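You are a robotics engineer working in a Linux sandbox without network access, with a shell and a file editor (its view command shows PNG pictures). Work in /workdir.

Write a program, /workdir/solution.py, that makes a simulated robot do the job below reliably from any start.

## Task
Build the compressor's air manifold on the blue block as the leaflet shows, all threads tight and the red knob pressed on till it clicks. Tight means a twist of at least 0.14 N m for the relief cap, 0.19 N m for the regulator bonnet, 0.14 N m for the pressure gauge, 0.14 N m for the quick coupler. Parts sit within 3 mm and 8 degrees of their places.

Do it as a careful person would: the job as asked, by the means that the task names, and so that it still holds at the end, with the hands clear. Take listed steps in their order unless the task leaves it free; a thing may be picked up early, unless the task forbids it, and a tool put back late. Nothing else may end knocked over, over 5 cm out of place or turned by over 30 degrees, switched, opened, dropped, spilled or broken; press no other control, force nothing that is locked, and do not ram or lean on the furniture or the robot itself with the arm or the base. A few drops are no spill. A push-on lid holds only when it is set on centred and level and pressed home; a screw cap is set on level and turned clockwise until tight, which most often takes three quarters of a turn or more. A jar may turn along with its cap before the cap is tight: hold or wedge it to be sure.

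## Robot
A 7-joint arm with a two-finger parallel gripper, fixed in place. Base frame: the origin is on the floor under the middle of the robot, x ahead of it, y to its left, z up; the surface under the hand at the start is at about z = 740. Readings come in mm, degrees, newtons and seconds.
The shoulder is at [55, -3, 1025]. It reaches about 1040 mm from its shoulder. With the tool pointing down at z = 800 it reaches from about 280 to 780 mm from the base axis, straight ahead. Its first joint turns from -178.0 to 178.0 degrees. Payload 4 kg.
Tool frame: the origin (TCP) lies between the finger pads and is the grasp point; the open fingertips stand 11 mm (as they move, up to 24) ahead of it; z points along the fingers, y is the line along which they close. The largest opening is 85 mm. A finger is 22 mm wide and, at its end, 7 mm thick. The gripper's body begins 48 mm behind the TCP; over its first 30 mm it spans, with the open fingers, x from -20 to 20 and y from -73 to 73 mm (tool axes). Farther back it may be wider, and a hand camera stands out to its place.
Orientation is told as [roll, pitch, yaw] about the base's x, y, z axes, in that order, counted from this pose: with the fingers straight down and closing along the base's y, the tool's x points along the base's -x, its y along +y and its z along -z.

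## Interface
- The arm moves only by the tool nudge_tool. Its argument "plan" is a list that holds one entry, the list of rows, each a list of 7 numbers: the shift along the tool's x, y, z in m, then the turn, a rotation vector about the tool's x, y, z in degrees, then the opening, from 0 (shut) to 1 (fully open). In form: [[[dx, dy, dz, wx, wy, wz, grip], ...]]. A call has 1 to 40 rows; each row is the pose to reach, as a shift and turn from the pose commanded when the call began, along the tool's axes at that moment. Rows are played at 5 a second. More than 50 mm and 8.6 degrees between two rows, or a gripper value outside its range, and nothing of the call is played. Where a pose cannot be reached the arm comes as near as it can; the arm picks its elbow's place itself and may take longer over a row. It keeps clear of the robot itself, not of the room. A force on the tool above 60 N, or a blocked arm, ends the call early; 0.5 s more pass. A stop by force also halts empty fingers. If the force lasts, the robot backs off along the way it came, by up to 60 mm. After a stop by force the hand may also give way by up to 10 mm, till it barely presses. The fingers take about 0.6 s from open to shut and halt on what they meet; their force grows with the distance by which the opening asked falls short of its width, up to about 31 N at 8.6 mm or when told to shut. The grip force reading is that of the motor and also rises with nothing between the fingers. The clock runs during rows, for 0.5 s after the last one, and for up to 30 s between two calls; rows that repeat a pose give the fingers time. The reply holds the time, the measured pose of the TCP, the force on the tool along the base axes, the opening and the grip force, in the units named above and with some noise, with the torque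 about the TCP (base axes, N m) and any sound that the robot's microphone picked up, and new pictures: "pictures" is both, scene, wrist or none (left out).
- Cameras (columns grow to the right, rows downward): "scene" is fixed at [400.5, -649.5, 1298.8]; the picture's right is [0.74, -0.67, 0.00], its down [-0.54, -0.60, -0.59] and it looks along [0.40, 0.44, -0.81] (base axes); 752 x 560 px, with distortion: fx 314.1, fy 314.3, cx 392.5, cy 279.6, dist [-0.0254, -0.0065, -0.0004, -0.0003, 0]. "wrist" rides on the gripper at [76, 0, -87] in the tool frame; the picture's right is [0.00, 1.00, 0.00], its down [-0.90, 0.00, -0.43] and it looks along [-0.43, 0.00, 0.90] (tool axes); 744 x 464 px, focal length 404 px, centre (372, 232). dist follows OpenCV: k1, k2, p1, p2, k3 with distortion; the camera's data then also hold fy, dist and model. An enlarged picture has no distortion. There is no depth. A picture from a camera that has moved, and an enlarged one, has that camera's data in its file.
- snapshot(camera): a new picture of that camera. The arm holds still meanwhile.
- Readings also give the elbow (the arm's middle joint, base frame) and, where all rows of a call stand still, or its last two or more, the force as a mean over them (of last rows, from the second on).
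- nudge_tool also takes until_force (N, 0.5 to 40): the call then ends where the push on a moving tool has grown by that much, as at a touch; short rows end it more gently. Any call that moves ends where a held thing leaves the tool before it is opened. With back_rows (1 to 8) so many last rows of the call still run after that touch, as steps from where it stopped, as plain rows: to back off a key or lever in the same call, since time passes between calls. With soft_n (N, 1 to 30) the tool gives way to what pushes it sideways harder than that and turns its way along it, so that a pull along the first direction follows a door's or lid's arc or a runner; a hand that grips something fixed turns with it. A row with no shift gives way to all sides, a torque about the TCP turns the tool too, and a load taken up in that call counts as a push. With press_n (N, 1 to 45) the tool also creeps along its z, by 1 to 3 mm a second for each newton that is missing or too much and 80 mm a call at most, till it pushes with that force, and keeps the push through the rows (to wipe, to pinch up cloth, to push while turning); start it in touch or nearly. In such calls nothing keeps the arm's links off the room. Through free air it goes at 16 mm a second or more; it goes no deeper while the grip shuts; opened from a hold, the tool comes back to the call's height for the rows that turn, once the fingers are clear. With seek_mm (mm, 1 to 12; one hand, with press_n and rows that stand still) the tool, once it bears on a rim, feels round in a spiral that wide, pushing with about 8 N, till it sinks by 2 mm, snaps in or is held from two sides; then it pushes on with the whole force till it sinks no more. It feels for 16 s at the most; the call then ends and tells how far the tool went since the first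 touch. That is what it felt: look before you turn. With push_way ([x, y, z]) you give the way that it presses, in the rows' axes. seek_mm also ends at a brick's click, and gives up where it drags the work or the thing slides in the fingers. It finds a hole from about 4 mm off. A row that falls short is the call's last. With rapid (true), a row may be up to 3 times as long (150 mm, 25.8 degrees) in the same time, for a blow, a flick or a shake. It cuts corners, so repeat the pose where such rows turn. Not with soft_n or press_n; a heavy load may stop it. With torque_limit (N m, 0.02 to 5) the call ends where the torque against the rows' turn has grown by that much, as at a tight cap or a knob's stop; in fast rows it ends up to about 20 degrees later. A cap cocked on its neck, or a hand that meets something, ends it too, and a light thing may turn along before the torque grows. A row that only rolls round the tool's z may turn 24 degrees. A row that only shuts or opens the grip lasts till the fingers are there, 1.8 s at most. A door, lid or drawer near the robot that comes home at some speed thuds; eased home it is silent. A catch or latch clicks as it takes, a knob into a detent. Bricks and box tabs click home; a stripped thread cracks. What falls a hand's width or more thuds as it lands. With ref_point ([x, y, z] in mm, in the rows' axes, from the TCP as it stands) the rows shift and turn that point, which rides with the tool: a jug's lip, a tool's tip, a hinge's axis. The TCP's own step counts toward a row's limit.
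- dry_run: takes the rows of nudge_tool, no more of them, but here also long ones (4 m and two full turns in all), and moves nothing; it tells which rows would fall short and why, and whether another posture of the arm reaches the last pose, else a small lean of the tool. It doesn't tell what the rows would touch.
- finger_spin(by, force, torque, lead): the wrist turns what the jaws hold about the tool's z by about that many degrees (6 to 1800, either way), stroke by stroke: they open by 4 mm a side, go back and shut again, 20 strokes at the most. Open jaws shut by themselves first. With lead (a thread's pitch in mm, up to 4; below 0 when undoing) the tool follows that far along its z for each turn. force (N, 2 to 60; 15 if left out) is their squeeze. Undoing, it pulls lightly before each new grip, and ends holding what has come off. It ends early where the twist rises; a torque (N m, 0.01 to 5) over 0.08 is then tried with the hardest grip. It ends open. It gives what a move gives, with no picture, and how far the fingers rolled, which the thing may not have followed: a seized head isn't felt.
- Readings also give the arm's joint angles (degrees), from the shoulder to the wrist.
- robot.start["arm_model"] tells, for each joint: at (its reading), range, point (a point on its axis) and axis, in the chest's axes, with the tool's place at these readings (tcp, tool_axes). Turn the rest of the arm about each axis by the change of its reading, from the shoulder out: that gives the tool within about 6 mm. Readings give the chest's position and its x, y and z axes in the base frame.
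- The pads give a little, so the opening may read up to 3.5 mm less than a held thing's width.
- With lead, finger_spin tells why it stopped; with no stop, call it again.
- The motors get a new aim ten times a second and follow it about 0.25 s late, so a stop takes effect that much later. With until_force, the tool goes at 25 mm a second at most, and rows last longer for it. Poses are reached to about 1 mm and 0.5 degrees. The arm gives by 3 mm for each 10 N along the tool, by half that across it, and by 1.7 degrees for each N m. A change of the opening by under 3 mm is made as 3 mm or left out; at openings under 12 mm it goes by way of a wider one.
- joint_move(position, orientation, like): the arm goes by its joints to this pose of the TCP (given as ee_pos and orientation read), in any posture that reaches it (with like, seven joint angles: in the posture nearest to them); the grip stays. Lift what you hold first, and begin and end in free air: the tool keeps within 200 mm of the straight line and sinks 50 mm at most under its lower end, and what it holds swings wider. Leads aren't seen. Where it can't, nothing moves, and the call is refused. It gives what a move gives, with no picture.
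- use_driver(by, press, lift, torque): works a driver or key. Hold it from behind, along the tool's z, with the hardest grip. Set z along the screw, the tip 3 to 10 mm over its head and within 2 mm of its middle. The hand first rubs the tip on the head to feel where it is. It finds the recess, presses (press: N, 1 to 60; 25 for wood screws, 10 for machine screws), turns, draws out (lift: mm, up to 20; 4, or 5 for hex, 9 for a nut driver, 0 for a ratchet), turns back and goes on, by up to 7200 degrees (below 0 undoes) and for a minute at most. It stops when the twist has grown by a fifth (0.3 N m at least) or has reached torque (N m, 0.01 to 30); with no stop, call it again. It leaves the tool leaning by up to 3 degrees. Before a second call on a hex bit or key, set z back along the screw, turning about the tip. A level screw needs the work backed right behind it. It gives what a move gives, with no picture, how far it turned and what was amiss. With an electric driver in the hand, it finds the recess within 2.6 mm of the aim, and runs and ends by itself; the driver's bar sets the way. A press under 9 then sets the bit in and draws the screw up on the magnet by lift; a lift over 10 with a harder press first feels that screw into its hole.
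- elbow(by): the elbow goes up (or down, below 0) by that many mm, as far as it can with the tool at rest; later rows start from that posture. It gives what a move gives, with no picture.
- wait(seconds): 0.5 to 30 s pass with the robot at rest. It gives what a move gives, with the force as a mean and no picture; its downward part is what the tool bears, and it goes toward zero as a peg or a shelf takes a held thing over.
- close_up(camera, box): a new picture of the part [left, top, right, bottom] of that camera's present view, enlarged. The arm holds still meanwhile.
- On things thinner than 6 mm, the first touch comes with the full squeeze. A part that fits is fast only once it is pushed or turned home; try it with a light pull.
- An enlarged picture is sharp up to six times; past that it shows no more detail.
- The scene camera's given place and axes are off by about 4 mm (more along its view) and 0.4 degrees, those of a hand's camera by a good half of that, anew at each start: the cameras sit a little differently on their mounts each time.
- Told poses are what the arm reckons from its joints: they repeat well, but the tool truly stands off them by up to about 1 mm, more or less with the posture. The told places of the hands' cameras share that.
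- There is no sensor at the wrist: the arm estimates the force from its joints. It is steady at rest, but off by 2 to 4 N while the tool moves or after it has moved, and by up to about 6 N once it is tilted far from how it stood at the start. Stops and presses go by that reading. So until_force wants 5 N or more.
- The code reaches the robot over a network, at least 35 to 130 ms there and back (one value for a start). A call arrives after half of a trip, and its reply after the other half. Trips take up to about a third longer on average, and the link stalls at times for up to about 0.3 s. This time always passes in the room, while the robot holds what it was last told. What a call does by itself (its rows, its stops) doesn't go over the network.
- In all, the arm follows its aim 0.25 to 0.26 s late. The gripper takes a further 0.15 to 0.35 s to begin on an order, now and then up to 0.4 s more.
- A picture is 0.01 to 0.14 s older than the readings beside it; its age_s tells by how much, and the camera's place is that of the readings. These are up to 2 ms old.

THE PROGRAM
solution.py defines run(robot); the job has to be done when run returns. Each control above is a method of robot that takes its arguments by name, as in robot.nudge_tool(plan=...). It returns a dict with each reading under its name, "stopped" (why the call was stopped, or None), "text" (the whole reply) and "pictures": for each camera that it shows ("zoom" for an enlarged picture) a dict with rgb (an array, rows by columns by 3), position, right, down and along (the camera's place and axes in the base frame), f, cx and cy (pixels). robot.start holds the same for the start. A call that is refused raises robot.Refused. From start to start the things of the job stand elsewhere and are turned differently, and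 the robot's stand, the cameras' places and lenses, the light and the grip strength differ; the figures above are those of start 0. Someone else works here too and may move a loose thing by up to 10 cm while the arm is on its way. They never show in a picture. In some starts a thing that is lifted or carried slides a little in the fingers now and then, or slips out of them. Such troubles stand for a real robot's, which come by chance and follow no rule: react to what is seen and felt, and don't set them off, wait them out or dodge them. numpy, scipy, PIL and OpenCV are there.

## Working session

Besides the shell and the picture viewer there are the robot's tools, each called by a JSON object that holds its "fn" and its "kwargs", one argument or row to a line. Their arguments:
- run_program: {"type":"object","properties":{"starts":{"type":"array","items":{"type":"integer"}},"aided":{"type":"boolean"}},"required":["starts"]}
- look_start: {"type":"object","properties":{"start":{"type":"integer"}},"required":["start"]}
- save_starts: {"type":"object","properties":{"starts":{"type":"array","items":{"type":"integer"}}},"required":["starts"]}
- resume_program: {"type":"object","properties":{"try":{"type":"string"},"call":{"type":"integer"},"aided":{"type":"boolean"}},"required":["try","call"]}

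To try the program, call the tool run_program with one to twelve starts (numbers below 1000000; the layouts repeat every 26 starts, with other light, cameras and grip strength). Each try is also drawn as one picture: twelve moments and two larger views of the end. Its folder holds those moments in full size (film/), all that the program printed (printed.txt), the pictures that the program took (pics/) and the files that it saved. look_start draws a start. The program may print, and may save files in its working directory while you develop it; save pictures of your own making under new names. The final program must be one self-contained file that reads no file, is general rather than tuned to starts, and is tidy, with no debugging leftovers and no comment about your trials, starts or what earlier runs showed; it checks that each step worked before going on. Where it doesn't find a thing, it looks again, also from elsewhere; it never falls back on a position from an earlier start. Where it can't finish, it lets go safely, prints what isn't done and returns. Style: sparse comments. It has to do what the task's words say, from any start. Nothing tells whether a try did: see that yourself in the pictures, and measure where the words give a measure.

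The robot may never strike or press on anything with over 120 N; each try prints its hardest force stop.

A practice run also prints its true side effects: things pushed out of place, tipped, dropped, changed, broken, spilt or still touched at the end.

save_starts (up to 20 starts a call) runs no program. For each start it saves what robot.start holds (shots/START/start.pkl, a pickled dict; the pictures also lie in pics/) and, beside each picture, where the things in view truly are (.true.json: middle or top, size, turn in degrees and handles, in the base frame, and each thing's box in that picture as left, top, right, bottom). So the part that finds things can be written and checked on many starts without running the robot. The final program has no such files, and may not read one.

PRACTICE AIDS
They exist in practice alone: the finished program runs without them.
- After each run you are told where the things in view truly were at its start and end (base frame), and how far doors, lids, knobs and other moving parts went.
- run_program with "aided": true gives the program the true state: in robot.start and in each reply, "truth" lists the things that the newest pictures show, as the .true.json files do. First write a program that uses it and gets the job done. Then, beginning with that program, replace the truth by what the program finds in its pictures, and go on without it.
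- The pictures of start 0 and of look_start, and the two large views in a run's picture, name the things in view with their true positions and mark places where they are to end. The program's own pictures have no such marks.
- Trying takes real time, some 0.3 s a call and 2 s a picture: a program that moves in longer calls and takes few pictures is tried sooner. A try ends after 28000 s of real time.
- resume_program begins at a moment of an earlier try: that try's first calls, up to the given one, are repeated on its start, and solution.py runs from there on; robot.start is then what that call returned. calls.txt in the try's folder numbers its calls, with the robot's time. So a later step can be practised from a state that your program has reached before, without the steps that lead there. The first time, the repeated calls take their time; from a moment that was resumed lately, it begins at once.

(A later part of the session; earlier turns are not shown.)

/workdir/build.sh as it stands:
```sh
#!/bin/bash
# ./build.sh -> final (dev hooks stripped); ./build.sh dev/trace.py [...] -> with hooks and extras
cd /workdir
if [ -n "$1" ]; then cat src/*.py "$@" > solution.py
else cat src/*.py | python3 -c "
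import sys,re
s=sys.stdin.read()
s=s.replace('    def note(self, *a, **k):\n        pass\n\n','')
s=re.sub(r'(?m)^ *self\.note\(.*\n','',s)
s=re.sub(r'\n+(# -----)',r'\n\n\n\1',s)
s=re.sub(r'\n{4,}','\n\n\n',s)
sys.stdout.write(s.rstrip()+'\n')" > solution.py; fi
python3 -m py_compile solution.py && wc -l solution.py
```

{"fn": "run_program", "kwargs": {
  "starts": [23,45,2,57,24,25,13,14,15,16,17,18],
  "aided": true
}}

```text
start 23: the program ran to its end; ended at 1510 s after 957 calls; force stops 0; side effects: none; picture: runs/031_start23/film.png
truly, at the start (base frame, mm): relief poppet middle [629.0, 178.0, 753.0], turned -101.0 degrees; small spring middle [766.0, 275.0, 776.0], turned -162.0 degrees; valve pin middle [591.0, 69.0, 755.0], turned -168.0 degrees; regulator piston middle [577.0, 7.0, 756.0], turned -44.0 degrees; large spring middle [769.0, 180.0, 780.0], turned 171.0 degrees; relief cap middle [700.0, 150.0, 753.0], turned -93.0 degrees; regulator bonnet middle [690.0, -174.0, 763.0], turned 25.0 degrees; regulator knob middle [527.0, -110.0, 752.0], turned 82.0 degrees; pressure gauge middle [710.0, 3.0, 760.0], turned 57.0 degrees; quick coupler middle [695.0, -333.0, 752.0], turned 154.0 degrees; quick coupler middle [648.0, -267.0, 752.0], turned -106.0 degrees; long slat middle [575.0, -495.0, 751.0], turned -90.0 degrees; long slat middle [631.0, -495.0, 751.0], turned -90.0 degrees; long slat middle [687.0, -495.0, 751.0], turned -90.0 degrees; beech dowel middle [820.0, -420.0, 811.0], turned 180.0 degrees; long slat middle [743.0, -495.0, 751.0], turned -90.0 degrees
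truly, at the end (base frame, mm): relief cap middle [655.0, 142.0, 804.0], turned -26.0 degrees; regulator bonnet middle [655.0, 76.0, 816.0], turned -73.0 degrees; regulator knob middle [655.0, 76.0, 855.0], turned 81.0 degrees; pressure gauge middle [655.0, 0.0, 787.0], turned 26.0 degrees; quick coupler middle [655.0, -110.0, 791.0], turned -77.0 degrees; quick coupler middle [655.0, -60.0, 791.0], turned 79.0 degrees

start 45: the program ran to its end; ended at 1531 s after 924 calls; force stops 0; side effects: none; picture: runs/031_start45/film.png
truly, at the start (base frame, mm): relief poppet middle [616.0, 257.0, 753.0], turned 47.0 degrees; small spring middle [737.0, 317.0, 776.0], turned 174.0 degrees; valve pin middle [686.0, 312.0, 755.0], turned 52.0 degrees; regulator piston middle [654.0, 408.0, 756.0], turned 44.0 degrees; large spring middle [723.0, 194.0, 780.0], turned -173.0 degrees; relief cap middle [545.0, 375.0, 753.0], turned -85.0 degrees; regulator bonnet middle [645.0, -194.0, 763.0], turned 21.0 degrees; regulator knob middle [446.0, -56.0, 752.0], turned -49.0 degrees; pressure gauge middle [749.0, -276.0, 760.0], turned 12.0 degrees; quick coupler middle [755.0, 85.0, 752.0], turned 62.0 degrees; quick coupler middle [720.0, 34.0, 752.0], turned 62.0 degrees
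truly, at the end (base frame, mm): relief cap middle [605.0, 192.0, 804.0], turned -80.0 degrees; regulator bonnet middle [605.0, 126.0, 816.0], turned -166.0 degrees; regulator knob middle [605.0, 126.0, 855.0], turned -50.0 degrees; pressure gauge middle [605.0, 50.0, 787.0], turned -10.0 degrees; quick coupler middle [605.0, -60.0, 791.0], turned -112.0 degrees; quick coupler middle [605.0, -10.0, 791.0], turned -105.0 degrees

start 2: the program ran to its end; ended at 1499 s after 912 calls; force stops 0; side effects: none; picture: runs/031_start2/film.png
truly, at the start (base frame, mm): relief poppet middle [738.0, 330.0, 753.0], turned 46.0 degrees; small spring middle [736.0, 205.0, 776.0], turned -176.0 degrees; valve pin middle [654.0, -90.0, 755.0], turned -160.0 degrees; regulator piston middle [458.0, 111.0, 756.0], turned -15.0 degrees; large spring middle [729.0, 94.0, 780.0], turned 178.0 degrees; relief cap middle [623.0, 280.0, 753.0], turned 115.0 degrees; regulator bonnet middle [539.0, -367.0, 763.0], turned -142.0 degrees; regulator knob middle [649.0, -417.0, 752.0], turned -148.0 degrees; pressure gauge middle [652.0, 178.0, 760.0], turned 14.0 degrees; quick coupler middle [542.0, -219.0, 752.0], turned -29.0 degrees; quick coupler middle [683.0, -16.0, 752.0], turned -151.0 degrees
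truly, at the end (base frame, mm): relief cap middle [605.0, 92.0, 804.0], turned -6.0 degrees; regulator bonnet middle [605.0, 26.0, 816.0], turned -19.0 degrees; regulator knob middle [605.0, 26.0, 855.0], turned 159.0 degrees; pressure gauge middle [605.0, -50.0, 787.0], turned 28.0 degrees; quick coupler middle [605.0, -110.0, 791.0], turned -21.0 degrees; quick coupler middle [605.0, -160.0, 791.0], turned -61.0 degrees

start 57: the program ran to its end; ended at 1459 s after 908 calls; force stops 0; side effects: none; picture: runs/031_start57/film.png
truly, at the start (base frame, mm): relief poppet middle [672.0, 432.0, 753.0], turned 81.0 degrees; small spring middle [712.0, 277.0, 776.0], turned 176.0 degrees; valve pin middle [546.0, 111.0, 755.0], turned 108.0 degrees; regulator piston middle [555.0, 237.0, 756.0], turned 27.0 degrees; large spring middle [731.0, 194.0, 780.0], turned -177.0 degrees; relief cap middle [573.0, 392.0, 753.0], turned -88.0 degrees; regulator bonnet middle [666.0, -83.0, 763.0], turned 73.0 degrees; regulator knob middle [450.0, 72.0, 752.0], turned -79.0 degrees; pressure gauge middle [740.0, 38.0, 760.0], turned -104.0 degrees; quick coupler middle [541.0, -274.0, 752.0], turned 106.0 degrees; quick coupler middle [787.0, -225.0, 752.0], turned 81.0 degrees
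truly, at the end (base frame, mm): relief cap middle [605.0, 192.0, 804.0], turned -82.0 degrees; regulator bonnet middle [605.0, 126.0, 816.0], turned -96.0 degrees; regulator knob middle [605.0, 126.0, 855.0], turned -81.0 degrees; pressure gauge middle [605.0, 50.0, 787.0], turned -169.0 degrees; quick coupler middle [605.0, -10.0, 791.0], turned -48.0 degrees; quick coupler middle [605.0, -60.0, 791.0], turned -29.0 degrees

start 24: the program ran to its end; ended at 1508 s after 932 calls; force stops 0; side effects: none; picture: runs/031_start24/film.png
truly, at the start (base frame, mm): relief poppet middle [647.0, -63.0, 753.0], turned -159.0 degrees; small spring middle [725.0, 45.0, 776.0], turned -174.0 degrees; valve pin middle [650.0, -160.0, 755.0], turned 95.0 degrees; regulator piston middle [513.0, -133.0, 756.0], turned -17.0 degrees; large spring middle [725.0, -35.0, 780.0], turned 170.0 degrees; relief cap middle [773.0, -97.0, 753.0], turned 47.0 degrees; regulator bonnet middle [545.0, -246.0, 763.0], turned 56.0 degrees; regulator knob middle [578.0, -504.0, 752.0], turned -21.0 degrees; pressure gauge middle [538.0, -375.0, 760.0], turned -146.0 degrees; quick coupler middle [713.0, -527.0, 752.0], turned 64.0 degrees; quick coupler middle [641.0, -575.0, 752.0], turned -170.0 degrees
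truly, at the end (base frame, mm): relief cap middle [605.0, -58.0, 804.0], turned -119.0 degrees; regulator bonnet middle [605.0, -124.0, 816.0], turned -112.0 degrees; regulator knob middle [605.0, -124.0, 855.0], turned 53.0 degrees; pressure gauge middle [605.0, -200.0, 787.0], turned 154.0 degrees; quick coupler middle [605.0, -260.0, 791.0], turned -142.0 degrees; quick coupler middle [605.0, -310.0, 791.0], turned -94.0 degrees

start 25: the program ran to its end; ended at 1455 s after 923 calls; force stops 0; side effects: none; picture: runs/031_start25/film.png
truly, at the start (base frame, mm): relief poppet middle [532.0, 114.0, 753.0], turned -77.0 degrees; small spring middle [717.0, 72.0, 776.0], turned 177.0 degrees; valve pin middle [611.0, 92.0, 755.0], turned -27.0 degrees; regulator piston middle [729.0, -164.0, 756.0], turned -168.0 degrees; large spring middle [725.0, -6.0, 780.0], turned -179.0 degrees; relief cap middle [470.0, 165.0, 753.0], turned 104.0 degrees; regulator bonnet middle [631.0, -415.0, 763.0], turned 123.0 degrees; regulator knob middle [834.0, -422.0, 752.0], turned -12.0 degrees; pressure gauge middle [661.0, -200.0, 760.0], turned -30.0 degrees; quick coupler middle [682.0, -101.0, 752.0], turned -176.0 degrees; quick coupler middle [622.0, -525.0, 752.0], turned 29.0 degrees
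truly, at the end (base frame, mm): relief cap middle [605.0, -8.0, 804.0], turned -36.0 degrees; regulator bonnet middle [605.0, -74.0, 816.0], turned -18.0 degrees; regulator knob middle [605.0, -74.0, 855.0], turned 73.0 degrees; pressure gauge middle [605.0, -150.0, 787.0], turned -66.0 degrees; quick coupler middle [605.0, -210.0, 791.0], turned -54.0 degrees; quick coupler middle [605.0, -260.0, 791.0], turned -51.0 degrees

start 13: the program ran to its end; ended at 1505 s after 892 calls; force stops 0; side effects: none; picture: runs/031_start13/film.png
truly, at the start (base frame, mm): relief poppet middle [686.0, -10.0, 753.0], turned 20.0 degrees; small spring middle [715.0, 100.0, 776.0], turned -178.0 degrees; valve pin middle [447.0, 147.0, 755.0], turned 84.0 degrees; regulator piston middle [538.0, 152.0, 756.0], turned -164.0 degrees; large spring middle [735.0, -8.0, 780.0], turned 180.0 degrees; relief cap middle [648.0, 203.0, 753.0], turned 75.0 degrees; regulator bonnet middle [613.0, -444.0, 763.0], turned -91.0 degrees; regulator knob middle [509.0, -236.0, 752.0], turned 163.0 degrees; pressure gauge middle [542.0, -2.0, 760.0], turned -47.0 degrees; quick coupler middle [616.0, -313.0, 752.0], turned 98.0 degrees; quick coupler middle [584.0, -536.0, 752.0], turned -73.0 degrees
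truly, at the end (base frame, mm): relief cap middle [605.0, -8.0, 804.0], turned -89.0 degrees; regulator bonnet middle [605.0, -74.0, 816.0], turned -21.0 degrees; regulator knob middle [605.0, -74.0, 855.0], turned 164.0 degrees; pressure gauge middle [605.0, -150.0, 787.0], turned -82.0 degrees; quick coupler middle [605.0, -210.0, 791.0], turned -53.0 degrees; quick coupler middle [605.0, -260.0, 791.0], turned -50.0 degrees

start 14: the program ran to its end; ended at 1520 s after 941 calls; force stops 0; side effects: none; picture: runs/031_start14/film.png
truly, at the start (base frame, mm): relief poppet middle [530.0, 153.0, 753.0], turned 81.0 degrees; small spring middle [733.0, 289.0, 776.0], turned -162.0 degrees; valve pin middle [493.0, 345.0, 755.0], turned -90.0 degrees; regulator piston middle [681.0, 89.0, 756.0], turned -53.0 degrees; large spring middle [726.0, 187.0, 780.0], turned -174.0 degrees; relief cap middle [649.0, 469.0, 753.0], turned 61.0 degrees; regulator bonnet middle [473.0, -101.0, 763.0], turned 75.0 degrees; regulator knob middle [844.0, -216.0, 752.0], turned 152.0 degrees; pressure gauge middle [721.0, 86.0, 761.0], turned -180.0 degrees; quick coupler middle [681.0, 130.0, 752.0], turned -27.0 degrees; quick coupler middle [536.0, -114.0, 752.0], turned -84.0 degrees
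truly, at the end (base frame, mm): relief cap middle [605.0, 192.0, 804.0], turned -96.0 degrees; regulator bonnet middle [605.0, 126.0, 816.0], turned -6.0 degrees; regulator knob middle [605.0, 126.0, 855.0], turned 100.0 degrees; pressure gauge middle [605.0, 50.0, 787.0], turned -119.0 degrees; quick coupler middle [605.0, -60.0, 791.0], turned 38.0 degrees; quick coupler middle [605.0, -10.0, 791.0], turned -18.0 degrees

start 15: the program ran to its end; ended at 1567 s after 1001 calls; force stops 0; side effects: none; picture: runs/031_start15/film.png
truly, at the start (base frame, mm): relief poppet middle [700.0, -65.0, 753.0], turned -179.0 degrees; small spring middle [721.0, 167.0, 776.0], turned 155.0 degrees; valve pin middle [771.0, 287.0, 755.0], turned 61.0 degrees; regulator piston middle [705.0, 328.0, 756.0], turned -87.0 degrees; large spring middle [733.0, 114.0, 780.0], turned -178.0 degrees; relief cap middle [551.0, 97.0, 753.0], turned -115.0 degrees; regulator bonnet middle [675.0, -185.0, 763.0], turned -83.0 degrees; regulator knob middle [780.0, -224.0, 752.0], turned 149.0 degrees; pressure gauge middle [555.0, -267.0, 760.0], turned -89.0 degrees; quick coupler middle [755.0, -99.0, 752.0], turned -18.0 degrees; quick coupler middle [691.0, -361.0, 752.0], turned -8.0 degrees; long slat middle [525.0, -545.0, 751.0], turned -90.0 degrees; long slat middle [581.0, -545.0, 751.0], turned -90.0 degrees; long slat middle [637.0, -545.0, 751.0], turned -90.0 degrees; beech dowel middle [770.0, -470.0, 811.0], turned 180.0 degrees; beech dowel middle [770.0, -510.0, 811.0], turned 180.0 degrees
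truly, at the end (base frame, mm): relief cap middle [605.0, 92.0, 804.0], turned -115.0 degrees; regulator bonnet middle [605.0, 26.0, 816.0], turned -99.0 degrees; regulator knob middle [605.0, 26.0, 855.0], turned 77.0 degrees; pressure gauge middle [605.0, -50.0, 787.0], turned -80.0 degrees; quick coupler middle [605.0, -110.0, 791.0], turned -118.0 degrees; quick coupler middle [605.0, -160.0, 791.0], turned -154.0 degrees

start 16: the program ran to its end; ended at 1575 s after 935 calls; force stops 0; side effects: none; picture: runs/031_start16/film.png
truly, at the start (base frame, mm): relief poppet middle [653.0, 171.0, 753.0], turned -15.0 degrees; small spring middle [729.0, 59.0, 776.0], turned -172.0 degrees; valve pin middle [603.0, 228.0, 755.0], turned 58.0 degrees; regulator piston middle [673.0, -75.0, 756.0], turned -163.0 degrees; large spring middle [725.0, -80.0, 780.0], turned 180.0 degrees; relief cap middle [614.0, 19.0, 753.0], turned -117.0 degrees; regulator bonnet middle [471.0, -409.0, 763.0], turned -156.0 degrees; regulator knob middle [738.0, -165.0, 752.0], turned 31.0 degrees; pressure gauge middle [559.0, -558.0, 760.0], turned -164.0 degrees; quick coupler middle [730.0, -527.0, 752.0], turned -63.0 degrees; quick coupler middle [555.0, -176.0, 752.0], turned 71.0 degrees
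truly, at the end (base frame, mm): relief cap middle [605.0, -58.0, 804.0], turned -139.0 degrees; regulator bonnet middle [605.0, -124.0, 816.0], turned -114.0 degrees; regulator knob middle [605.0, -124.0, 855.0], turned 31.0 degrees; pressure gauge middle [605.0, -200.0, 787.0], turned -152.0 degrees; quick coupler middle [605.0, -310.0, 791.0], turned 80.0 degrees; quick coupler middle [605.0, -260.0, 791.0], turned -44.0 degrees

start 17: the program ran to its end; ended at 1504 s after 939 calls; force stops 0; side effects: none; picture: runs/031_start17/film.png
truly, at the start (base frame, mm): relief poppet middle [765.0, -24.0, 753.0], turned -24.0 degrees; small spring middle [716.0, 168.0, 776.0], turned -161.0 degrees; valve pin middle [474.0, 20.0, 755.0], turned 36.0 degrees; regulator piston middle [683.0, 288.0, 756.0], turned -133.0 degrees; large spring middle [719.0, 65.0, 780.0], turned 179.0 degrees; relief cap middle [533.0, -40.0, 753.0], turned 11.0 degrees; regulator bonnet middle [724.0, -462.0, 763.0], turned -17.0 degrees; regulator knob middle [663.0, -308.0, 752.0], turned -133.0 degrees; pressure gauge middle [662.0, -18.0, 760.0], turned -139.0 degrees; quick coupler middle [564.0, -442.0, 752.0], turned -154.0 degrees; quick coupler middle [541.0, -163.0, 753.0], turned 80.0 degrees
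truly, at the end (base frame, mm): relief cap middle [605.0, 42.0, 804.0], turned -41.0 degrees; regulator bonnet middle [605.0, -24.0, 816.0], turned -93.0 degrees; regulator knob middle [605.0, -24.0, 855.0], turned -133.0 degrees; pressure gauge middle [605.0, -100.0, 787.0], turned -173.0 degrees; quick coupler middle [605.0, -210.0, 791.0], turned -141.0 degrees; quick coupler middle [605.0, -160.0, 791.0], turned -145.0 degrees

start 18: the program ran to its end; ended at 1664 s after 1000 calls; force stops 0; side effects: none; picture: runs/031_start18/film.png
truly, at the start (base frame, mm): relief poppet middle [660.0, 43.0, 753.0], turned -26.0 degrees; small spring middle [736.0, 138.0, 776.0], turned 179.0 degrees; valve pin middle [681.0, -172.0, 755.0], turned 170.0 degrees; regulator piston middle [794.0, 167.0, 756.0], turned -130.0 degrees; large spring middle [725.0, -30.0, 780.0], turned 180.0 degrees; relief cap middle [472.0, 22.0, 753.0], turned 48.0 degrees; regulator bonnet middle [548.0, -96.0, 762.0], turned 44.0 degrees; regulator knob middle [557.0, -368.0, 752.0], turned 42.0 degrees; pressure gauge middle [601.0, -486.0, 760.0], turned 61.0 degrees; quick coupler middle [559.0, -169.0, 752.0], turned -14.0 degrees; quick coupler middle [748.0, -488.0, 752.0], turned -166.0 degrees
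truly, at the end (base frame, mm): relief cap middle [605.0, -8.0, 804.0], turned -20.0 degrees; regulator bonnet middle [605.0, -74.0, 816.0], turned -58.0 degrees; regulator knob middle [605.0, -74.0, 855.0], turned 42.0 degrees; pressure gauge middle [605.0, -150.0, 787.0], turned 143.0 degrees; quick coupler middle [605.0, -210.0, 791.0], turned -117.0 degrees; quick coupler middle [605.0, -260.0, 791.0], turned -27.0 degrees
```

```bash
cd /workdir; for d in runs/031_start*; do echo "$(basename $d): $(grep twists $d/log.txt | sed -E 's/.*twists ([a-z]+) count (-?[0-9]+) p70 ([-0-9.]+) short \[([^]]*)\].*/\1:\2,\3,\4/' | tr '\n' ' ') $(cat $d/printed.txt)"; done; grep -h "TROUBLE\|SEARCH\|CRASH\|thud\|crack" runs/031_start*/log.txt | cut -c1-150; grep -c TROUBLE runs/031_start*/log.txt | tr '\n' ' '
```

```text
031_start13: cap:126,0.22,0.0 bonnet:81,0.32,0.0 gauge:63,0.47,0.0 coupler:193,0.19,0.0 coupler:78,0.29,0.0  
031_start14: cap:95,0.26,-1.0 bonnet:69,0.36,0.0 gauge:92,0.54,-14.0 coupler:115,0.26,0.0 coupler:79,0.26,0.0  
031_start15: cap:74,0.25,0.0 bonnet:79,0.34,0.0 gauge:102,0.43,-15.0 coupler:76,0.18,0.0 coupler:75,0.23,0.0  
031_start16: cap:86,0.22,0.0 bonnet:80,0.3,0.0 gauge:82,0.44,0.0 coupler:90,0.26,-2.0 coupler:114,0.23,1.0  
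031_start17: cap:78,0.36,0.0 bonnet:92,0.48,0.0 gauge:79,0.65,0.0 coupler:78,0.21,0.0 coupler:98,0.32,0.0  
031_start18: cap:78,0.42,-1.0 bonnet:86,0.65,0.0 gauge:76,0.88,0.0 coupler:75,0.49,0.0 coupler:88,0.33,0.0  
031_start2: cap:76,0.24,0.0 bonnet:89,0.32,0.0 gauge:80,0.47,0.0 coupler:137,0.22,2.0 coupler:80,0.19,0.0  
031_start23: cap:78,0.22,4.0 bonnet:86,0.37,-1.0 gauge:65,0.5,0.0 coupler:194,0.22,0.0 coupler:58,0.32,0.0  
031_start24: cap:92,0.32,-1.0 bonnet:67,0.46,0.0 gauge:82,0.75,0.0 coupler:94,0.36,-1.0 coupler:102,0.29,0.0  
031_start25: cap:74,0.31,0.0 bonnet:78,0.52,0.0 gauge:63,0.76,0.0 coupler:100,0.33,0.0 coupler:92,0.42,-1.0  
031_start45: cap:78,0.21,4.0 bonnet:85,0.45,0.0 gauge:77,0.59,0.0 coupler:56,0.31,0.0 coupler:320,0.28,0.0  
031_start57: cap:79,0.3,2.0 bonnet:74,0.42,-1.0 gauge:77,0.6,0.0 coupler:114,0.29,-1.0 coupler:91,0.29,0.0  
 444.2 #282 TROUBLE the valve pin is not where it was
 253.7 #151 TROUBLE the relief cap is not where it was
1139.3 #692 TROUBLE the arm was stopped on its way
1149.1 #699 SEARCH quick coupler []
 942.0 #577 TROUBLE the pressure gauge is not where it was
runs/031_start13/log.txt:0 runs/031_start14/log.txt:0 runs/031_start15/log.txt:1 runs/031_start16/log.txt:2 runs/031_start17/log.txt:0 runs/031_start18/log.txt:1 runs/031_start2/log.txt:0 runs/031_start23/log.txt:0 runs/031_start24/log.txt:0 runs/031_start25/log.txt:0 runs/031_start45/log.txt:0 runs/031_start57/log.txt:0 
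```

```bash
cd /workdir && grep -n -B5 -A12 "stopped on its way" runs/031_start16/log.txt | cut -c1-200; ./build.sh && python3 dev/lint.py | head -3; cp solution.py final_032.py; cp -r src src_032
```

```text
154-1118.4 #677   recognise quick coupler 1.13 0.71
155-1118.4 #678 inspect quick coupler tb [ 0.4 -0.7 -2.1] tilt 0/0 moved [-0.9 -0.3 -0. ]
156-1126.0 #683   hover share 0.43 agree 0.82 [-0.04 -0.56 -0.  ] tb [ 0.5 -0.2 -2.1] tilt 0/0
157-1137.7 #691 pick quick coupler cost 1.48 lean 0 slant 0 w 25.3 gap 24.4 grip 24.4 J [-30.  35.  -7. 106.   7.  39. -71.]
158-1139.3 #692    ! nudge_tool stopped in row 4: the held thing left the tool; the commanded pose is now the measured one 
159:1139.3 #692 TROUBLE the arm was stopped on its way
160-1142.3 #694 ===== quick coupler
161-1149.1 #699   STOCK gone [] new [('quick coupler', 'tb [-0.1  0.1 -2.8] tilt 86/90')] missing []
162-1149.1 #699 SEARCH quick coupler []
163-1152.3 #701   recognise quick coupler 1.41 0.72
164-1155.9 #703   recognise quick coupler 1.38 0.69
165-1155.9 #704 inspect quick coupler tb [-0.3 -1.5 -2.7] tilt 86/90 moved [ 0.2  1.6 -0.1]
166-1165.3 #709   hover share 0.28 agree 0.76 [-0.42 -1.76 -0.  ] tb [ 0.1  0.3 -2.7] tilt 86/90
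167-1175.9 #717 pick quick coupler cost 5.36 lean 37 slant 52 w 25.3 gap 24.8 grip 25.3 J [-93.  56. -54. 132. -64.  -6. -38.]
168-1183.6 #719 unwind {'joints': array([-28.,  17.,  -3.,  93.,   1.,  70.,  -1.]), 'at': array([0.27, 0.33, 0.57])}
169-1190.5 #722   held  [ 0.13  0.45 -0.41] tip 1.51 [1.18 1.3 ] tb [-1.9 -0.9 -0.5] tilt 4/0 gap 24.8
170-1207.4 #733   recognise quick coupler 1.26 0.83
171-1210.5 #735   recognise quick coupler 1.08 0.66
1970 solution.py
attrs never read set()
long []
['# Lengths are in mm, angles in degrees, forces in N, torques in N m.', "# Ports: place along the block, height and radius of the mouth's edge.", '# The sides show too and shift the outline toward the camera.', "# The fixture, measured from the middle of the block's top: spans of boxes, then feet, heights and radii of studs.", "# How well each colour in the picture (columns) bears out a material (rows); the first row is for a part's surroundings.", '# What each colour counts as where it is striped: the wire, or what shows between the coils.', "# The small spring's coils give edges that fit an upright outline however it lies.", '# With its top toward the middle of the bench, a part leaves the hand most room to stand it up.', '# Only a tall part shows enough of itself to tell a shift along the pads from one down them.']
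```

{"fn": "run_program", "kwargs": {
  "starts": [113,114,115,116,117,118,119,120,121,122,123,124]
}}

```text
start 113: the program ran to its end; ended at 1508 s after 934 calls; force stops 0; side effects: none; picture: runs/032_start113/film.png
truly, at the start (base frame, mm): relief poppet middle [654.0, 40.0, 753.0], turned 167.0 degrees; small spring middle [732.0, 202.0, 776.0], turned -176.0 degrees; valve pin middle [717.0, -28.0, 755.0], turned -153.0 degrees; regulator piston middle [559.0, 204.0, 756.0], turned 108.0 degrees; large spring middle [725.0, 95.0, 780.0], turned -169.0 degrees; relief cap middle [675.0, 240.0, 753.0], turned -56.0 degrees; regulator bonnet middle [520.0, -253.0, 763.0], turned -171.0 degrees; regulator knob middle [762.0, -90.0, 752.0], turned -63.0 degrees; pressure gauge middle [659.0, -405.0, 760.0], turned 126.0 degrees; quick coupler middle [775.0, -311.0, 753.0], turned 31.0 degrees; quick coupler middle [599.0, -397.0, 752.0], turned -83.0 degrees
truly, at the end (base frame, mm): relief cap middle [605.0, 92.0, 804.0], turned -68.0 degrees; regulator bonnet middle [605.0, 26.0, 816.0], turned -109.0 degrees; regulator knob middle [605.0, 26.0, 855.0], turned -63.0 degrees; pressure gauge middle [605.0, -50.0, 787.0], turned 74.0 degrees; quick coupler middle [605.0, -160.0, 791.0], turned 176.0 degrees; quick coupler middle [605.0, -110.0, 791.0], turned -27.0 degrees

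start 114: the program ran to its end; ended at 1473 s after 903 calls; force stops 0; side effects: none; picture: runs/032_start114/film.png
truly, at the start (base frame, mm): relief poppet middle [653.0, -214.0, 753.0], turned 162.0 degrees; small spring middle [735.0, 14.0, 776.0], turned 176.0 degrees; valve pin middle [788.0, 71.0, 755.0], turned 119.0 degrees; regulator piston middle [757.0, -194.0, 756.0], turned 36.0 degrees; large spring middle [725.0, -110.0, 780.0], turned 172.0 degrees; relief cap middle [532.0, -73.0, 753.0], turned -94.0 degrees; regulator bonnet middle [487.0, -546.0, 763.0], turned 22.0 degrees; regulator knob middle [639.0, -482.0, 752.0], turned -60.0 degrees; pressure gauge middle [681.0, -265.0, 760.0], turned 97.0 degrees; quick coupler middle [612.0, -414.0, 752.0], turned 25.0 degrees; quick coupler middle [557.0, -382.0, 752.0], turned 64.0 degrees
truly, at the end (base frame, mm): relief cap middle [605.0, -108.0, 804.0], turned -88.0 degrees; regulator bonnet middle [605.0, -174.0, 816.0], turned -33.0 degrees; regulator knob middle [605.0, -174.0, 855.0], turned -116.0 degrees; pressure gauge middle [605.0, -250.0, 787.0], turned 112.0 degrees; quick coupler middle [605.0, -360.0, 791.0], turned -113.0 degrees; quick coupler middle [605.0, -310.0, 791.0], turned -126.0 degrees

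start 115: the program ran to its end; ended at 1699 s after 1061 calls; force stops 0; side effects: none; picture: runs/032_start115/film.png
truly, at the start (base frame, mm): relief poppet middle [797.0, 361.0, 753.0], turned 138.0 degrees; small spring middle [728.0, 267.0, 776.0], turned 157.0 degrees; valve pin middle [714.0, 63.0, 755.0], turned -39.0 degrees; regulator piston middle [505.0, 30.0, 756.0], turned 92.0 degrees; large spring middle [725.0, 170.0, 780.0], turned 180.0 degrees; relief cap middle [666.0, 380.0, 753.0], turned -174.0 degrees; regulator bonnet middle [845.0, -237.0, 763.0], turned -47.0 degrees; regulator knob middle [607.0, -180.0, 752.0], turned -9.0 degrees; pressure gauge middle [627.0, -227.0, 760.0], turned -12.0 degrees; quick coupler middle [768.0, -99.0, 752.0], turned 123.0 degrees; quick coupler middle [562.0, -60.0, 754.0], turned -95.0 degrees
truly, at the end (base frame, mm): relief cap middle [605.0, 192.0, 804.0], turned -5.0 degrees; regulator bonnet middle [605.0, 126.0, 816.0], turned -84.0 degrees; regulator knob middle [605.0, 126.0, 855.0], turned -9.0 degrees; pressure gauge middle [605.0, 50.0, 787.0], turned 119.0 degrees; quick coupler middle [605.0, -60.0, 791.0], turned -82.0 degrees; quick coupler middle [605.0, -10.0, 791.0], turned -127.0 degrees

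start 116: the program ran to its end; ended at 1520 s after 921 calls; force stops 0; side effects: none; picture: runs/032_start116/film.png
truly, at the start (base frame, mm): relief poppet middle [795.0, 115.0, 746.0], turned 95.0 degrees; small spring middle [727.0, 216.0, 776.0], turned -170.0 degrees; valve pin middle [542.0, -26.0, 755.0], turned -101.0 degrees; regulator piston middle [661.0, 5.0, 756.0], turned -116.0 degrees; large spring middle [725.0, 70.0, 780.0], turned 180.0 degrees; relief cap middle [429.0, 235.0, 753.0], turned 169.0 degrees; regulator bonnet middle [745.0, -73.0, 763.0], turned -152.0 degrees; regulator knob middle [460.0, -138.0, 752.0], turned -75.0 degrees; pressure gauge middle [671.0, -196.0, 760.0], turned 54.0 degrees; quick coupler middle [811.0, -326.0, 752.0], turned 165.0 degrees; quick coupler middle [635.0, -334.0, 752.0], turned 102.0 degrees
truly, at the end (base frame, mm): relief cap middle [605.0, 92.0, 804.0], turned -6.0 degrees; regulator bonnet middle [605.0, 26.0, 816.0], turned -141.0 degrees; regulator knob middle [605.0, 26.0, 855.0], turned -75.0 degrees; pressure gauge middle [605.0, -50.0, 787.0], turned -2.0 degrees; quick coupler middle [605.0, -160.0, 791.0], turned -20.0 degrees; quick coupler middle [605.0, -110.0, 791.0], turned -21.0 degrees

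start 117: the program ran to its end; ended at 1760 s after 1143 calls; force stops 0; side effects: none; picture: runs/032_start117/film.png
truly, at the start (base frame, mm): relief poppet middle [686.0, -10.0, 753.0], turned 20.0 degrees; small spring middle [715.0, 100.0, 776.0], turned -178.0 degrees; valve pin middle [448.0, 147.0, 755.0], turned 84.0 degrees; regulator piston middle [538.0, 151.0, 756.0], turned -164.0 degrees; large spring middle [735.0, -8.0, 780.0], turned 180.0 degrees; relief cap middle [648.0, 203.0, 753.0], turned 75.0 degrees; regulator bonnet middle [613.0, -444.0, 763.0], turned -91.0 degrees; regulator knob middle [509.0, -237.0, 752.0], turned 163.0 degrees; pressure gauge middle [542.0, -2.0, 760.0], turned -47.0 degrees; quick coupler middle [616.0, -313.0, 752.0], turned 98.0 degrees; quick coupler middle [584.0, -536.0, 752.0], turned -73.0 degrees
truly, at the end (base frame, mm): relief cap middle [605.0, -8.0, 804.0], turned -114.0 degrees; regulator bonnet middle [605.0, -74.0, 816.0], turned -3.0 degrees; regulator knob middle [605.0, -74.0, 855.0], turned 165.0 degrees; pressure gauge middle [605.0, -150.0, 787.0], turned -82.0 degrees; quick coupler middle [605.0, -210.0, 791.0], turned 5.0 degrees; quick coupler middle [605.0, -260.0, 791.0], turned -22.0 degrees

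start 118: the program ran to its end; ended at 1595 s after 964 calls; force stops 0; side effects: none; picture: runs/032_start118/film.png
truly, at the start (base frame, mm): relief poppet middle [530.0, 153.0, 753.0], turned 81.0 degrees; small spring middle [733.0, 289.0, 776.0], turned -162.0 degrees; valve pin middle [493.0, 345.0, 755.0], turned -90.0 degrees; regulator piston middle [681.0, 89.0, 756.0], turned -53.0 degrees; large spring middle [726.0, 187.0, 780.0], turned -174.0 degrees; relief cap middle [649.0, 469.0, 753.0], turned 61.0 degrees; regulator bonnet middle [473.0, -101.0, 763.0], turned 75.0 degrees; regulator knob middle [844.0, -216.0, 752.0], turned 152.0 degrees; pressure gauge middle [721.0, 86.0, 761.0], turned -180.0 degrees; quick coupler middle [681.0, 130.0, 752.0], turned -27.0 degrees; quick coupler middle [536.0, -114.0, 752.0], turned -84.0 degrees
truly, at the end (base frame, mm): relief cap middle [605.0, 192.0, 804.0], turned -62.0 degrees; regulator bonnet middle [605.0, 126.0, 816.0], turned -6.0 degrees; regulator knob middle [605.0, 126.0, 855.0], turned 97.0 degrees; pressure gauge middle [605.0, 50.0, 787.0], turned -105.0 degrees; quick coupler middle [605.0, -60.0, 791.0], turned 38.0 degrees; quick coupler middle [605.0, -10.0, 791.0], turned -23.0 degrees

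start 119: the program ran to its end; ended at 1557 s after 977 calls; force stops 0; side effects: none; picture: runs/032_start119/film.png
truly, at the start (base frame, mm): relief poppet middle [700.0, -65.0, 753.0], turned -179.0 degrees; small spring middle [721.0, 168.0, 776.0], turned 155.0 degrees; valve pin middle [771.0, 288.0, 755.0], turned 61.0 degrees; regulator piston middle [705.0, 328.0, 756.0], turned -87.0 degrees; large spring middle [733.0, 114.0, 780.0], turned -178.0 degrees; relief cap middle [551.0, 98.0, 753.0], turned -115.0 degrees; regulator bonnet middle [675.0, -184.0, 763.0], turned -83.0 degrees; regulator knob middle [780.0, -223.0, 752.0], turned 149.0 degrees; pressure gauge middle [555.0, -267.0, 760.0], turned -89.0 degrees; quick coupler middle [755.0, -99.0, 752.0], turned -18.0 degrees; quick coupler middle [691.0, -361.0, 752.0], turned -8.0 degrees
truly, at the end (base frame, mm): relief cap middle [605.0, 92.0, 804.0], turned -19.0 degrees; regulator bonnet middle [605.0, 26.0, 816.0], turned -20.0 degrees; regulator knob middle [605.0, 26.0, 855.0], turned 67.0 degrees; pressure gauge middle [605.0, -50.0, 787.0], turned -65.0 degrees; quick coupler middle [605.0, -110.0, 791.0], turned -119.0 degrees; quick coupler middle [605.0, -160.0, 791.0], turned -158.0 degrees

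start 120: the program ran to its end; ended at 1470 s after 850 calls; force stops 0; side effects: none; picture: runs/032_start120/film.png
truly, at the start (base frame, mm): relief poppet middle [653.0, 171.0, 753.0], turned -15.0 degrees; small spring middle [729.0, 59.0, 776.0], turned -172.0 degrees; valve pin middle [603.0, 228.0, 755.0], turned 58.0 degrees; regulator piston middle [673.0, -75.0, 756.0], turned -163.0 degrees; large spring middle [725.0, -80.0, 780.0], turned 180.0 degrees; relief cap middle [614.0, 19.0, 753.0], turned -117.0 degrees; regulator bonnet middle [471.0, -409.0, 763.0], turned -156.0 degrees; regulator knob middle [738.0, -165.0, 752.0], turned 31.0 degrees; pressure gauge middle [559.0, -558.0, 760.0], turned -164.0 degrees; quick coupler middle [730.0, -527.0, 752.0], turned -63.0 degrees; quick coupler middle [555.0, -176.0, 752.0], turned 71.0 degrees; manifold leaflet middle [892.0, -250.0, 873.0], turned -88.0 degrees
truly, at the end (base frame, mm): relief cap middle [605.0, -58.0, 804.0], turned -130.0 degrees; regulator bonnet middle [605.0, -124.0, 816.0], turned -114.0 degrees; regulator knob middle [605.0, -124.0, 855.0], turned 31.0 degrees; pressure gauge middle [605.0, -200.0, 787.0], turned -156.0 degrees; quick coupler middle [605.0, -310.0, 791.0], turned 87.0 degrees; quick coupler middle [605.0, -260.0, 791.0], turned -103.0 degrees

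start 121: the program ran to its end; ended at 1522 s after 920 calls; force stops 0; side effects: none; picture: runs/032_start121/film.png
truly, at the start (base frame, mm): relief poppet middle [765.0, -24.0, 753.0], turned -24.0 degrees; small spring middle [716.0, 168.0, 776.0], turned -161.0 degrees; valve pin middle [474.0, 20.0, 755.0], turned 36.0 degrees; regulator piston middle [683.0, 288.0, 756.0], turned -133.0 degrees; large spring middle [719.0, 65.0, 780.0], turned 179.0 degrees; relief cap middle [533.0, -40.0, 753.0], turned 11.0 degrees; regulator bonnet middle [724.0, -462.0, 763.0], turned -17.0 degrees; regulator knob middle [663.0, -308.0, 752.0], turned -133.0 degrees; pressure gauge middle [662.0, -18.0, 760.0], turned -139.0 degrees; quick coupler middle [564.0, -442.0, 752.0], turned -154.0 degrees; quick coupler middle [541.0, -163.0, 753.0], turned 80.0 degrees
truly, at the end (base frame, mm): relief cap middle [605.0, 42.0, 804.0], turned -95.0 degrees; regulator bonnet middle [605.0, -24.0, 816.0], turned -86.0 degrees; regulator knob middle [605.0, -24.0, 855.0], turned -133.0 degrees; pressure gauge middle [605.0, -100.0, 787.0], turned -165.0 degrees; quick coupler middle [605.0, -210.0, 791.0], turned -39.0 degrees; quick coupler middle [605.0, -160.0, 791.0], turned -1.0 degrees

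start 122: the program ran to its end; ended at 1496 s after 920 calls; force stops 0; side effects: none; picture: runs/032_start122/film.png
truly, at the start (base frame, mm): relief poppet middle [660.0, 43.0, 753.0], turned -26.0 degrees; small spring middle [736.0, 138.0, 776.0], turned 179.0 degrees; valve pin middle [681.0, -172.0, 755.0], turned 170.0 degrees; regulator piston middle [794.0, 167.0, 756.0], turned -130.0 degrees; large spring middle [725.0, -30.0, 780.0], turned 180.0 degrees; relief cap middle [472.0, 22.0, 753.0], turned 48.0 degrees; regulator bonnet middle [548.0, -96.0, 762.0], turned 44.0 degrees; regulator knob middle [557.0, -368.0, 752.0], turned 42.0 degrees; pressure gauge middle [601.0, -486.0, 760.0], turned 61.0 degrees; quick coupler middle [559.0, -169.0, 752.0], turned -14.0 degrees; quick coupler middle [748.0, -488.0, 752.0], turned -166.0 degrees
truly, at the end (base frame, mm): relief cap middle [605.0, -8.0, 804.0], turned -20.0 degrees; regulator bonnet middle [605.0, -74.0, 816.0], turned -59.0 degrees; regulator knob middle [605.0, -74.0, 855.0], turned 43.0 degrees; pressure gauge middle [605.0, -150.0, 787.0], turned 22.0 degrees; quick coupler middle [605.0, -210.0, 791.0], turned -148.0 degrees; quick coupler middle [605.0, -260.0, 791.0], turned -31.0 degrees

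start 123: the program ran to its end; ended at 1496 s after 906 calls; force stops 0; side effects: none; picture: runs/032_start123/film.png
truly, at the start (base frame, mm): relief poppet middle [616.0, 257.0, 753.0], turned 47.0 degrees; small spring middle [737.0, 317.0, 776.0], turned 174.0 degrees; valve pin middle [686.0, 312.0, 755.0], turned 52.0 degrees; regulator piston middle [654.0, 408.0, 756.0], turned 44.0 degrees; large spring middle [723.0, 194.0, 780.0], turned -173.0 degrees; relief cap middle [545.0, 375.0, 753.0], turned -85.0 degrees; regulator bonnet middle [645.0, -194.0, 763.0], turned 21.0 degrees; regulator knob middle [446.0, -56.0, 752.0], turned -49.0 degrees; pressure gauge middle [749.0, -276.0, 760.0], turned 12.0 degrees; quick coupler middle [755.0, 85.0, 752.0], turned 62.0 degrees; quick coupler middle [720.0, 34.0, 752.0], turned 62.0 degrees; long slat middle [525.0, -445.0, 751.0], turned -90.0 degrees; long slat middle [581.0, -445.0, 751.0], turned -90.0 degrees
truly, at the end (base frame, mm): relief cap middle [605.0, 192.0, 804.0], turned -83.0 degrees; regulator bonnet middle [605.0, 126.0, 816.0], turned -98.0 degrees; regulator knob middle [605.0, 126.0, 855.0], turned -50.0 degrees; pressure gauge middle [605.0, 50.0, 787.0], turned -6.0 degrees; quick coupler middle [605.0, -60.0, 791.0], turned -110.0 degrees; quick coupler middle [605.0, -10.0, 791.0], turned -106.0 degrees

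start 124: the program ran to its end; ended at 1384 s after 868 calls; force stops 0; side effects: none; picture: runs/032_start124/film.png
truly, at the start (base frame, mm): relief poppet middle [545.0, 117.0, 753.0], turned -155.0 degrees; small spring middle [727.0, 277.0, 776.0], turned -169.0 degrees; valve pin middle [533.0, 202.0, 755.0], turned 173.0 degrees; regulator piston middle [557.0, 49.0, 756.0], turned -10.0 degrees; large spring middle [718.0, 186.0, 780.0], turned 178.0 degrees; relief cap middle [768.0, 329.0, 753.0], turned -1.0 degrees; regulator bonnet middle [500.0, -27.0, 763.0], turned 83.0 degrees; regulator knob middle [472.0, -165.0, 752.0], turned -172.0 degrees; pressure gauge middle [743.0, 82.0, 760.0], turned -62.0 degrees; quick coupler middle [705.0, 21.0, 752.0], turned 98.0 degrees; quick coupler middle [656.0, -100.0, 752.0], turned 0.0 degrees
truly, at the end (base frame, mm): relief cap middle [605.0, 192.0, 804.0], turned -154.0 degrees; regulator bonnet middle [605.0, 126.0, 816.0], turned -6.0 degrees; regulator knob middle [605.0, 126.0, 855.0], turned -172.0 degrees; pressure gauge middle [605.0, 50.0, 787.0], turned -117.0 degrees; quick coupler middle [605.0, -10.0, 791.0], turned -107.0 degrees; quick coupler middle [605.0, -60.0, 791.0], turned -56.0 degrees
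```

```bash
cd /workdir; for d in runs/032_start*; do echo "$d: $(cat $d/printed.txt | tr '\n' '|' | cut -c1-300)"; done; python3 - <<'EOF'
from PIL import Image
import glob
ims=[Image.open(f).crop((50,600,590,1000)).resize((432,320)) for f in sorted(glob.glob('/workdir/runs/032_start*/film.png'))]
W=Image.new('RGB',(432*4,320*3))
for i,m in enumerate(ims): W.paste(m,(i%4*432,i//4*320))
W.save('/workdir/pics/a.png')
EOF
```

```text
runs/032_start113: 
runs/032_start114: 
runs/032_start115: 
runs/032_start116: 
runs/032_start117: 
runs/032_start118: 
runs/032_start119: 
runs/032_start120: 
runs/032_start121: 
runs/032_start122: 
runs/032_start123: 
runs/032_start124: 
```

View /workdir/pics/a.png

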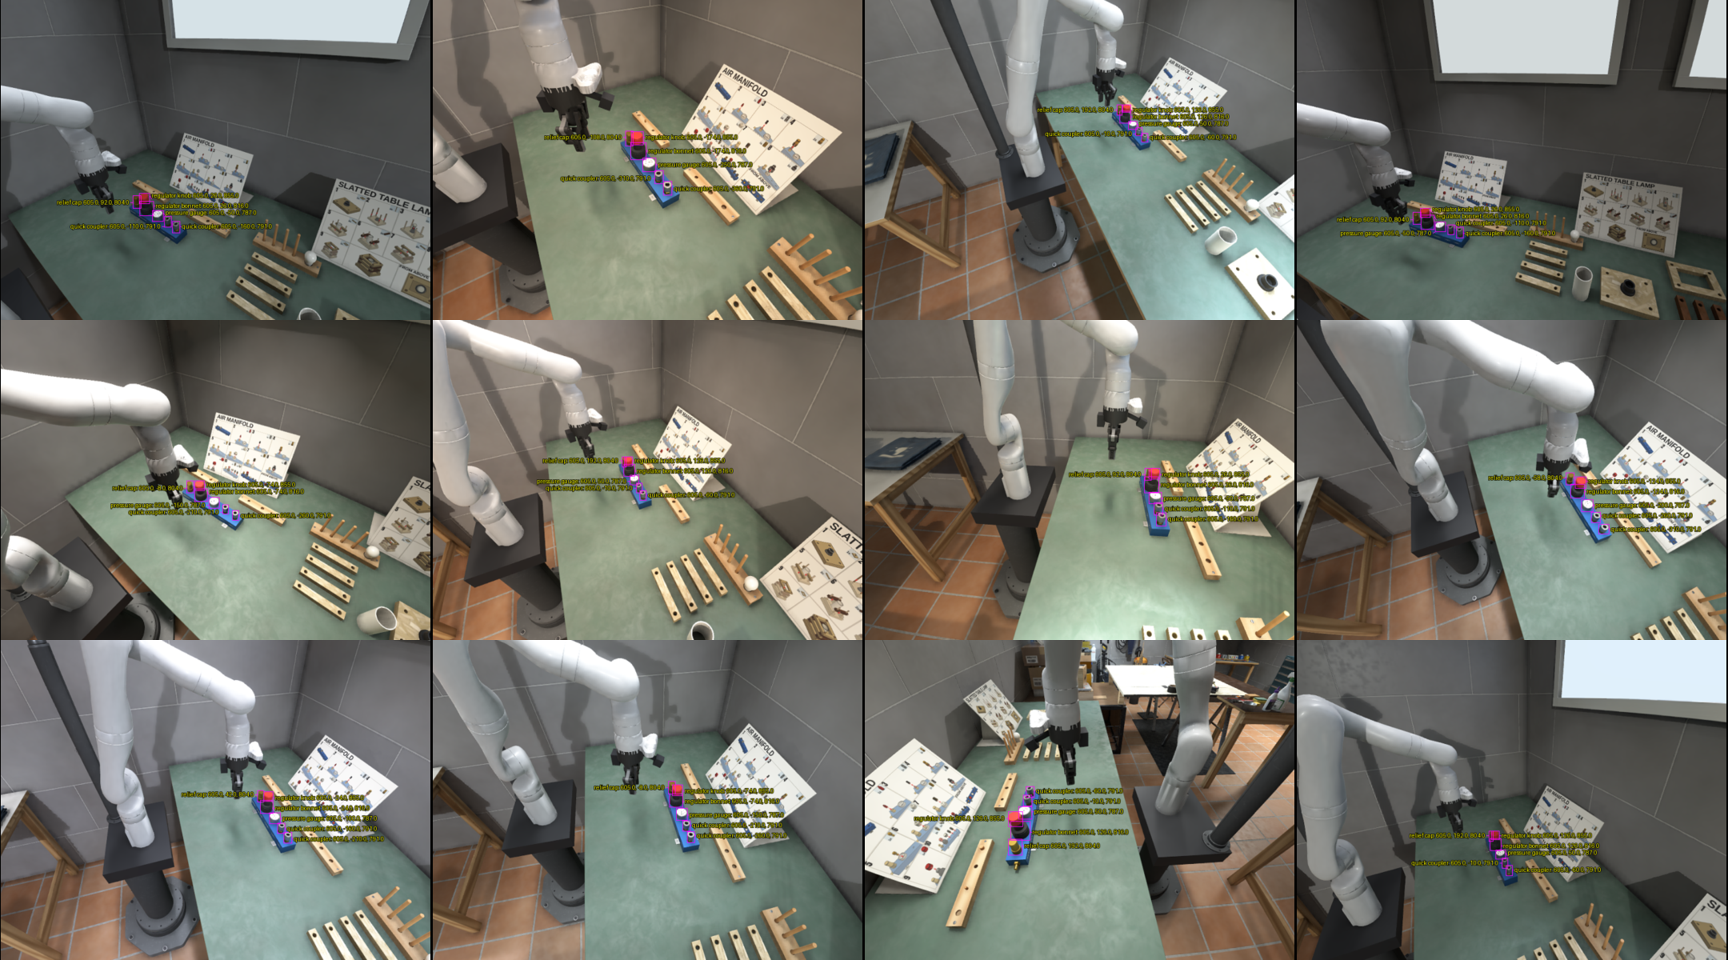

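```bash
cd /workdir && cmp solution.py final_032.py && echo same && wc -l solution.py && python3 dev/lint.py; ls; ls tries 2>/dev/null | tail -5
```

```text
same
1970 solution.py
attrs never read set()
long []
['# Lengths are in mm, angles in degrees, forces in N, torques in N m.', "# Ports: place along the block, height and radius of the mouth's edge.", '# The sides show too and shift the outline toward the camera.', "# The fixture, measured from the middle of the block's top: spans of boxes, then feet, heights and radii of studs.", "# How well each colour in the picture (columns) bears out a material (rows); the first row is for a part's surroundings.", '# What each colour counts as where it is striped: the wire, or what shows between the coils.', "# The small spring's coils give edges that fit an upright outline however it lies.", '# With its top toward the middle of the bench, a part leaves the hand most room to stand it up.', '# Only a tall part shows enough of itself to tell a shift along the pads from one down them.']
__pycache__
build.sh
dev
final_027.py
final_032.py
pics
runs
shots
show_truth.py
solution.py
src
src_023
src_025
src_026
src_027
src_032
start0
```

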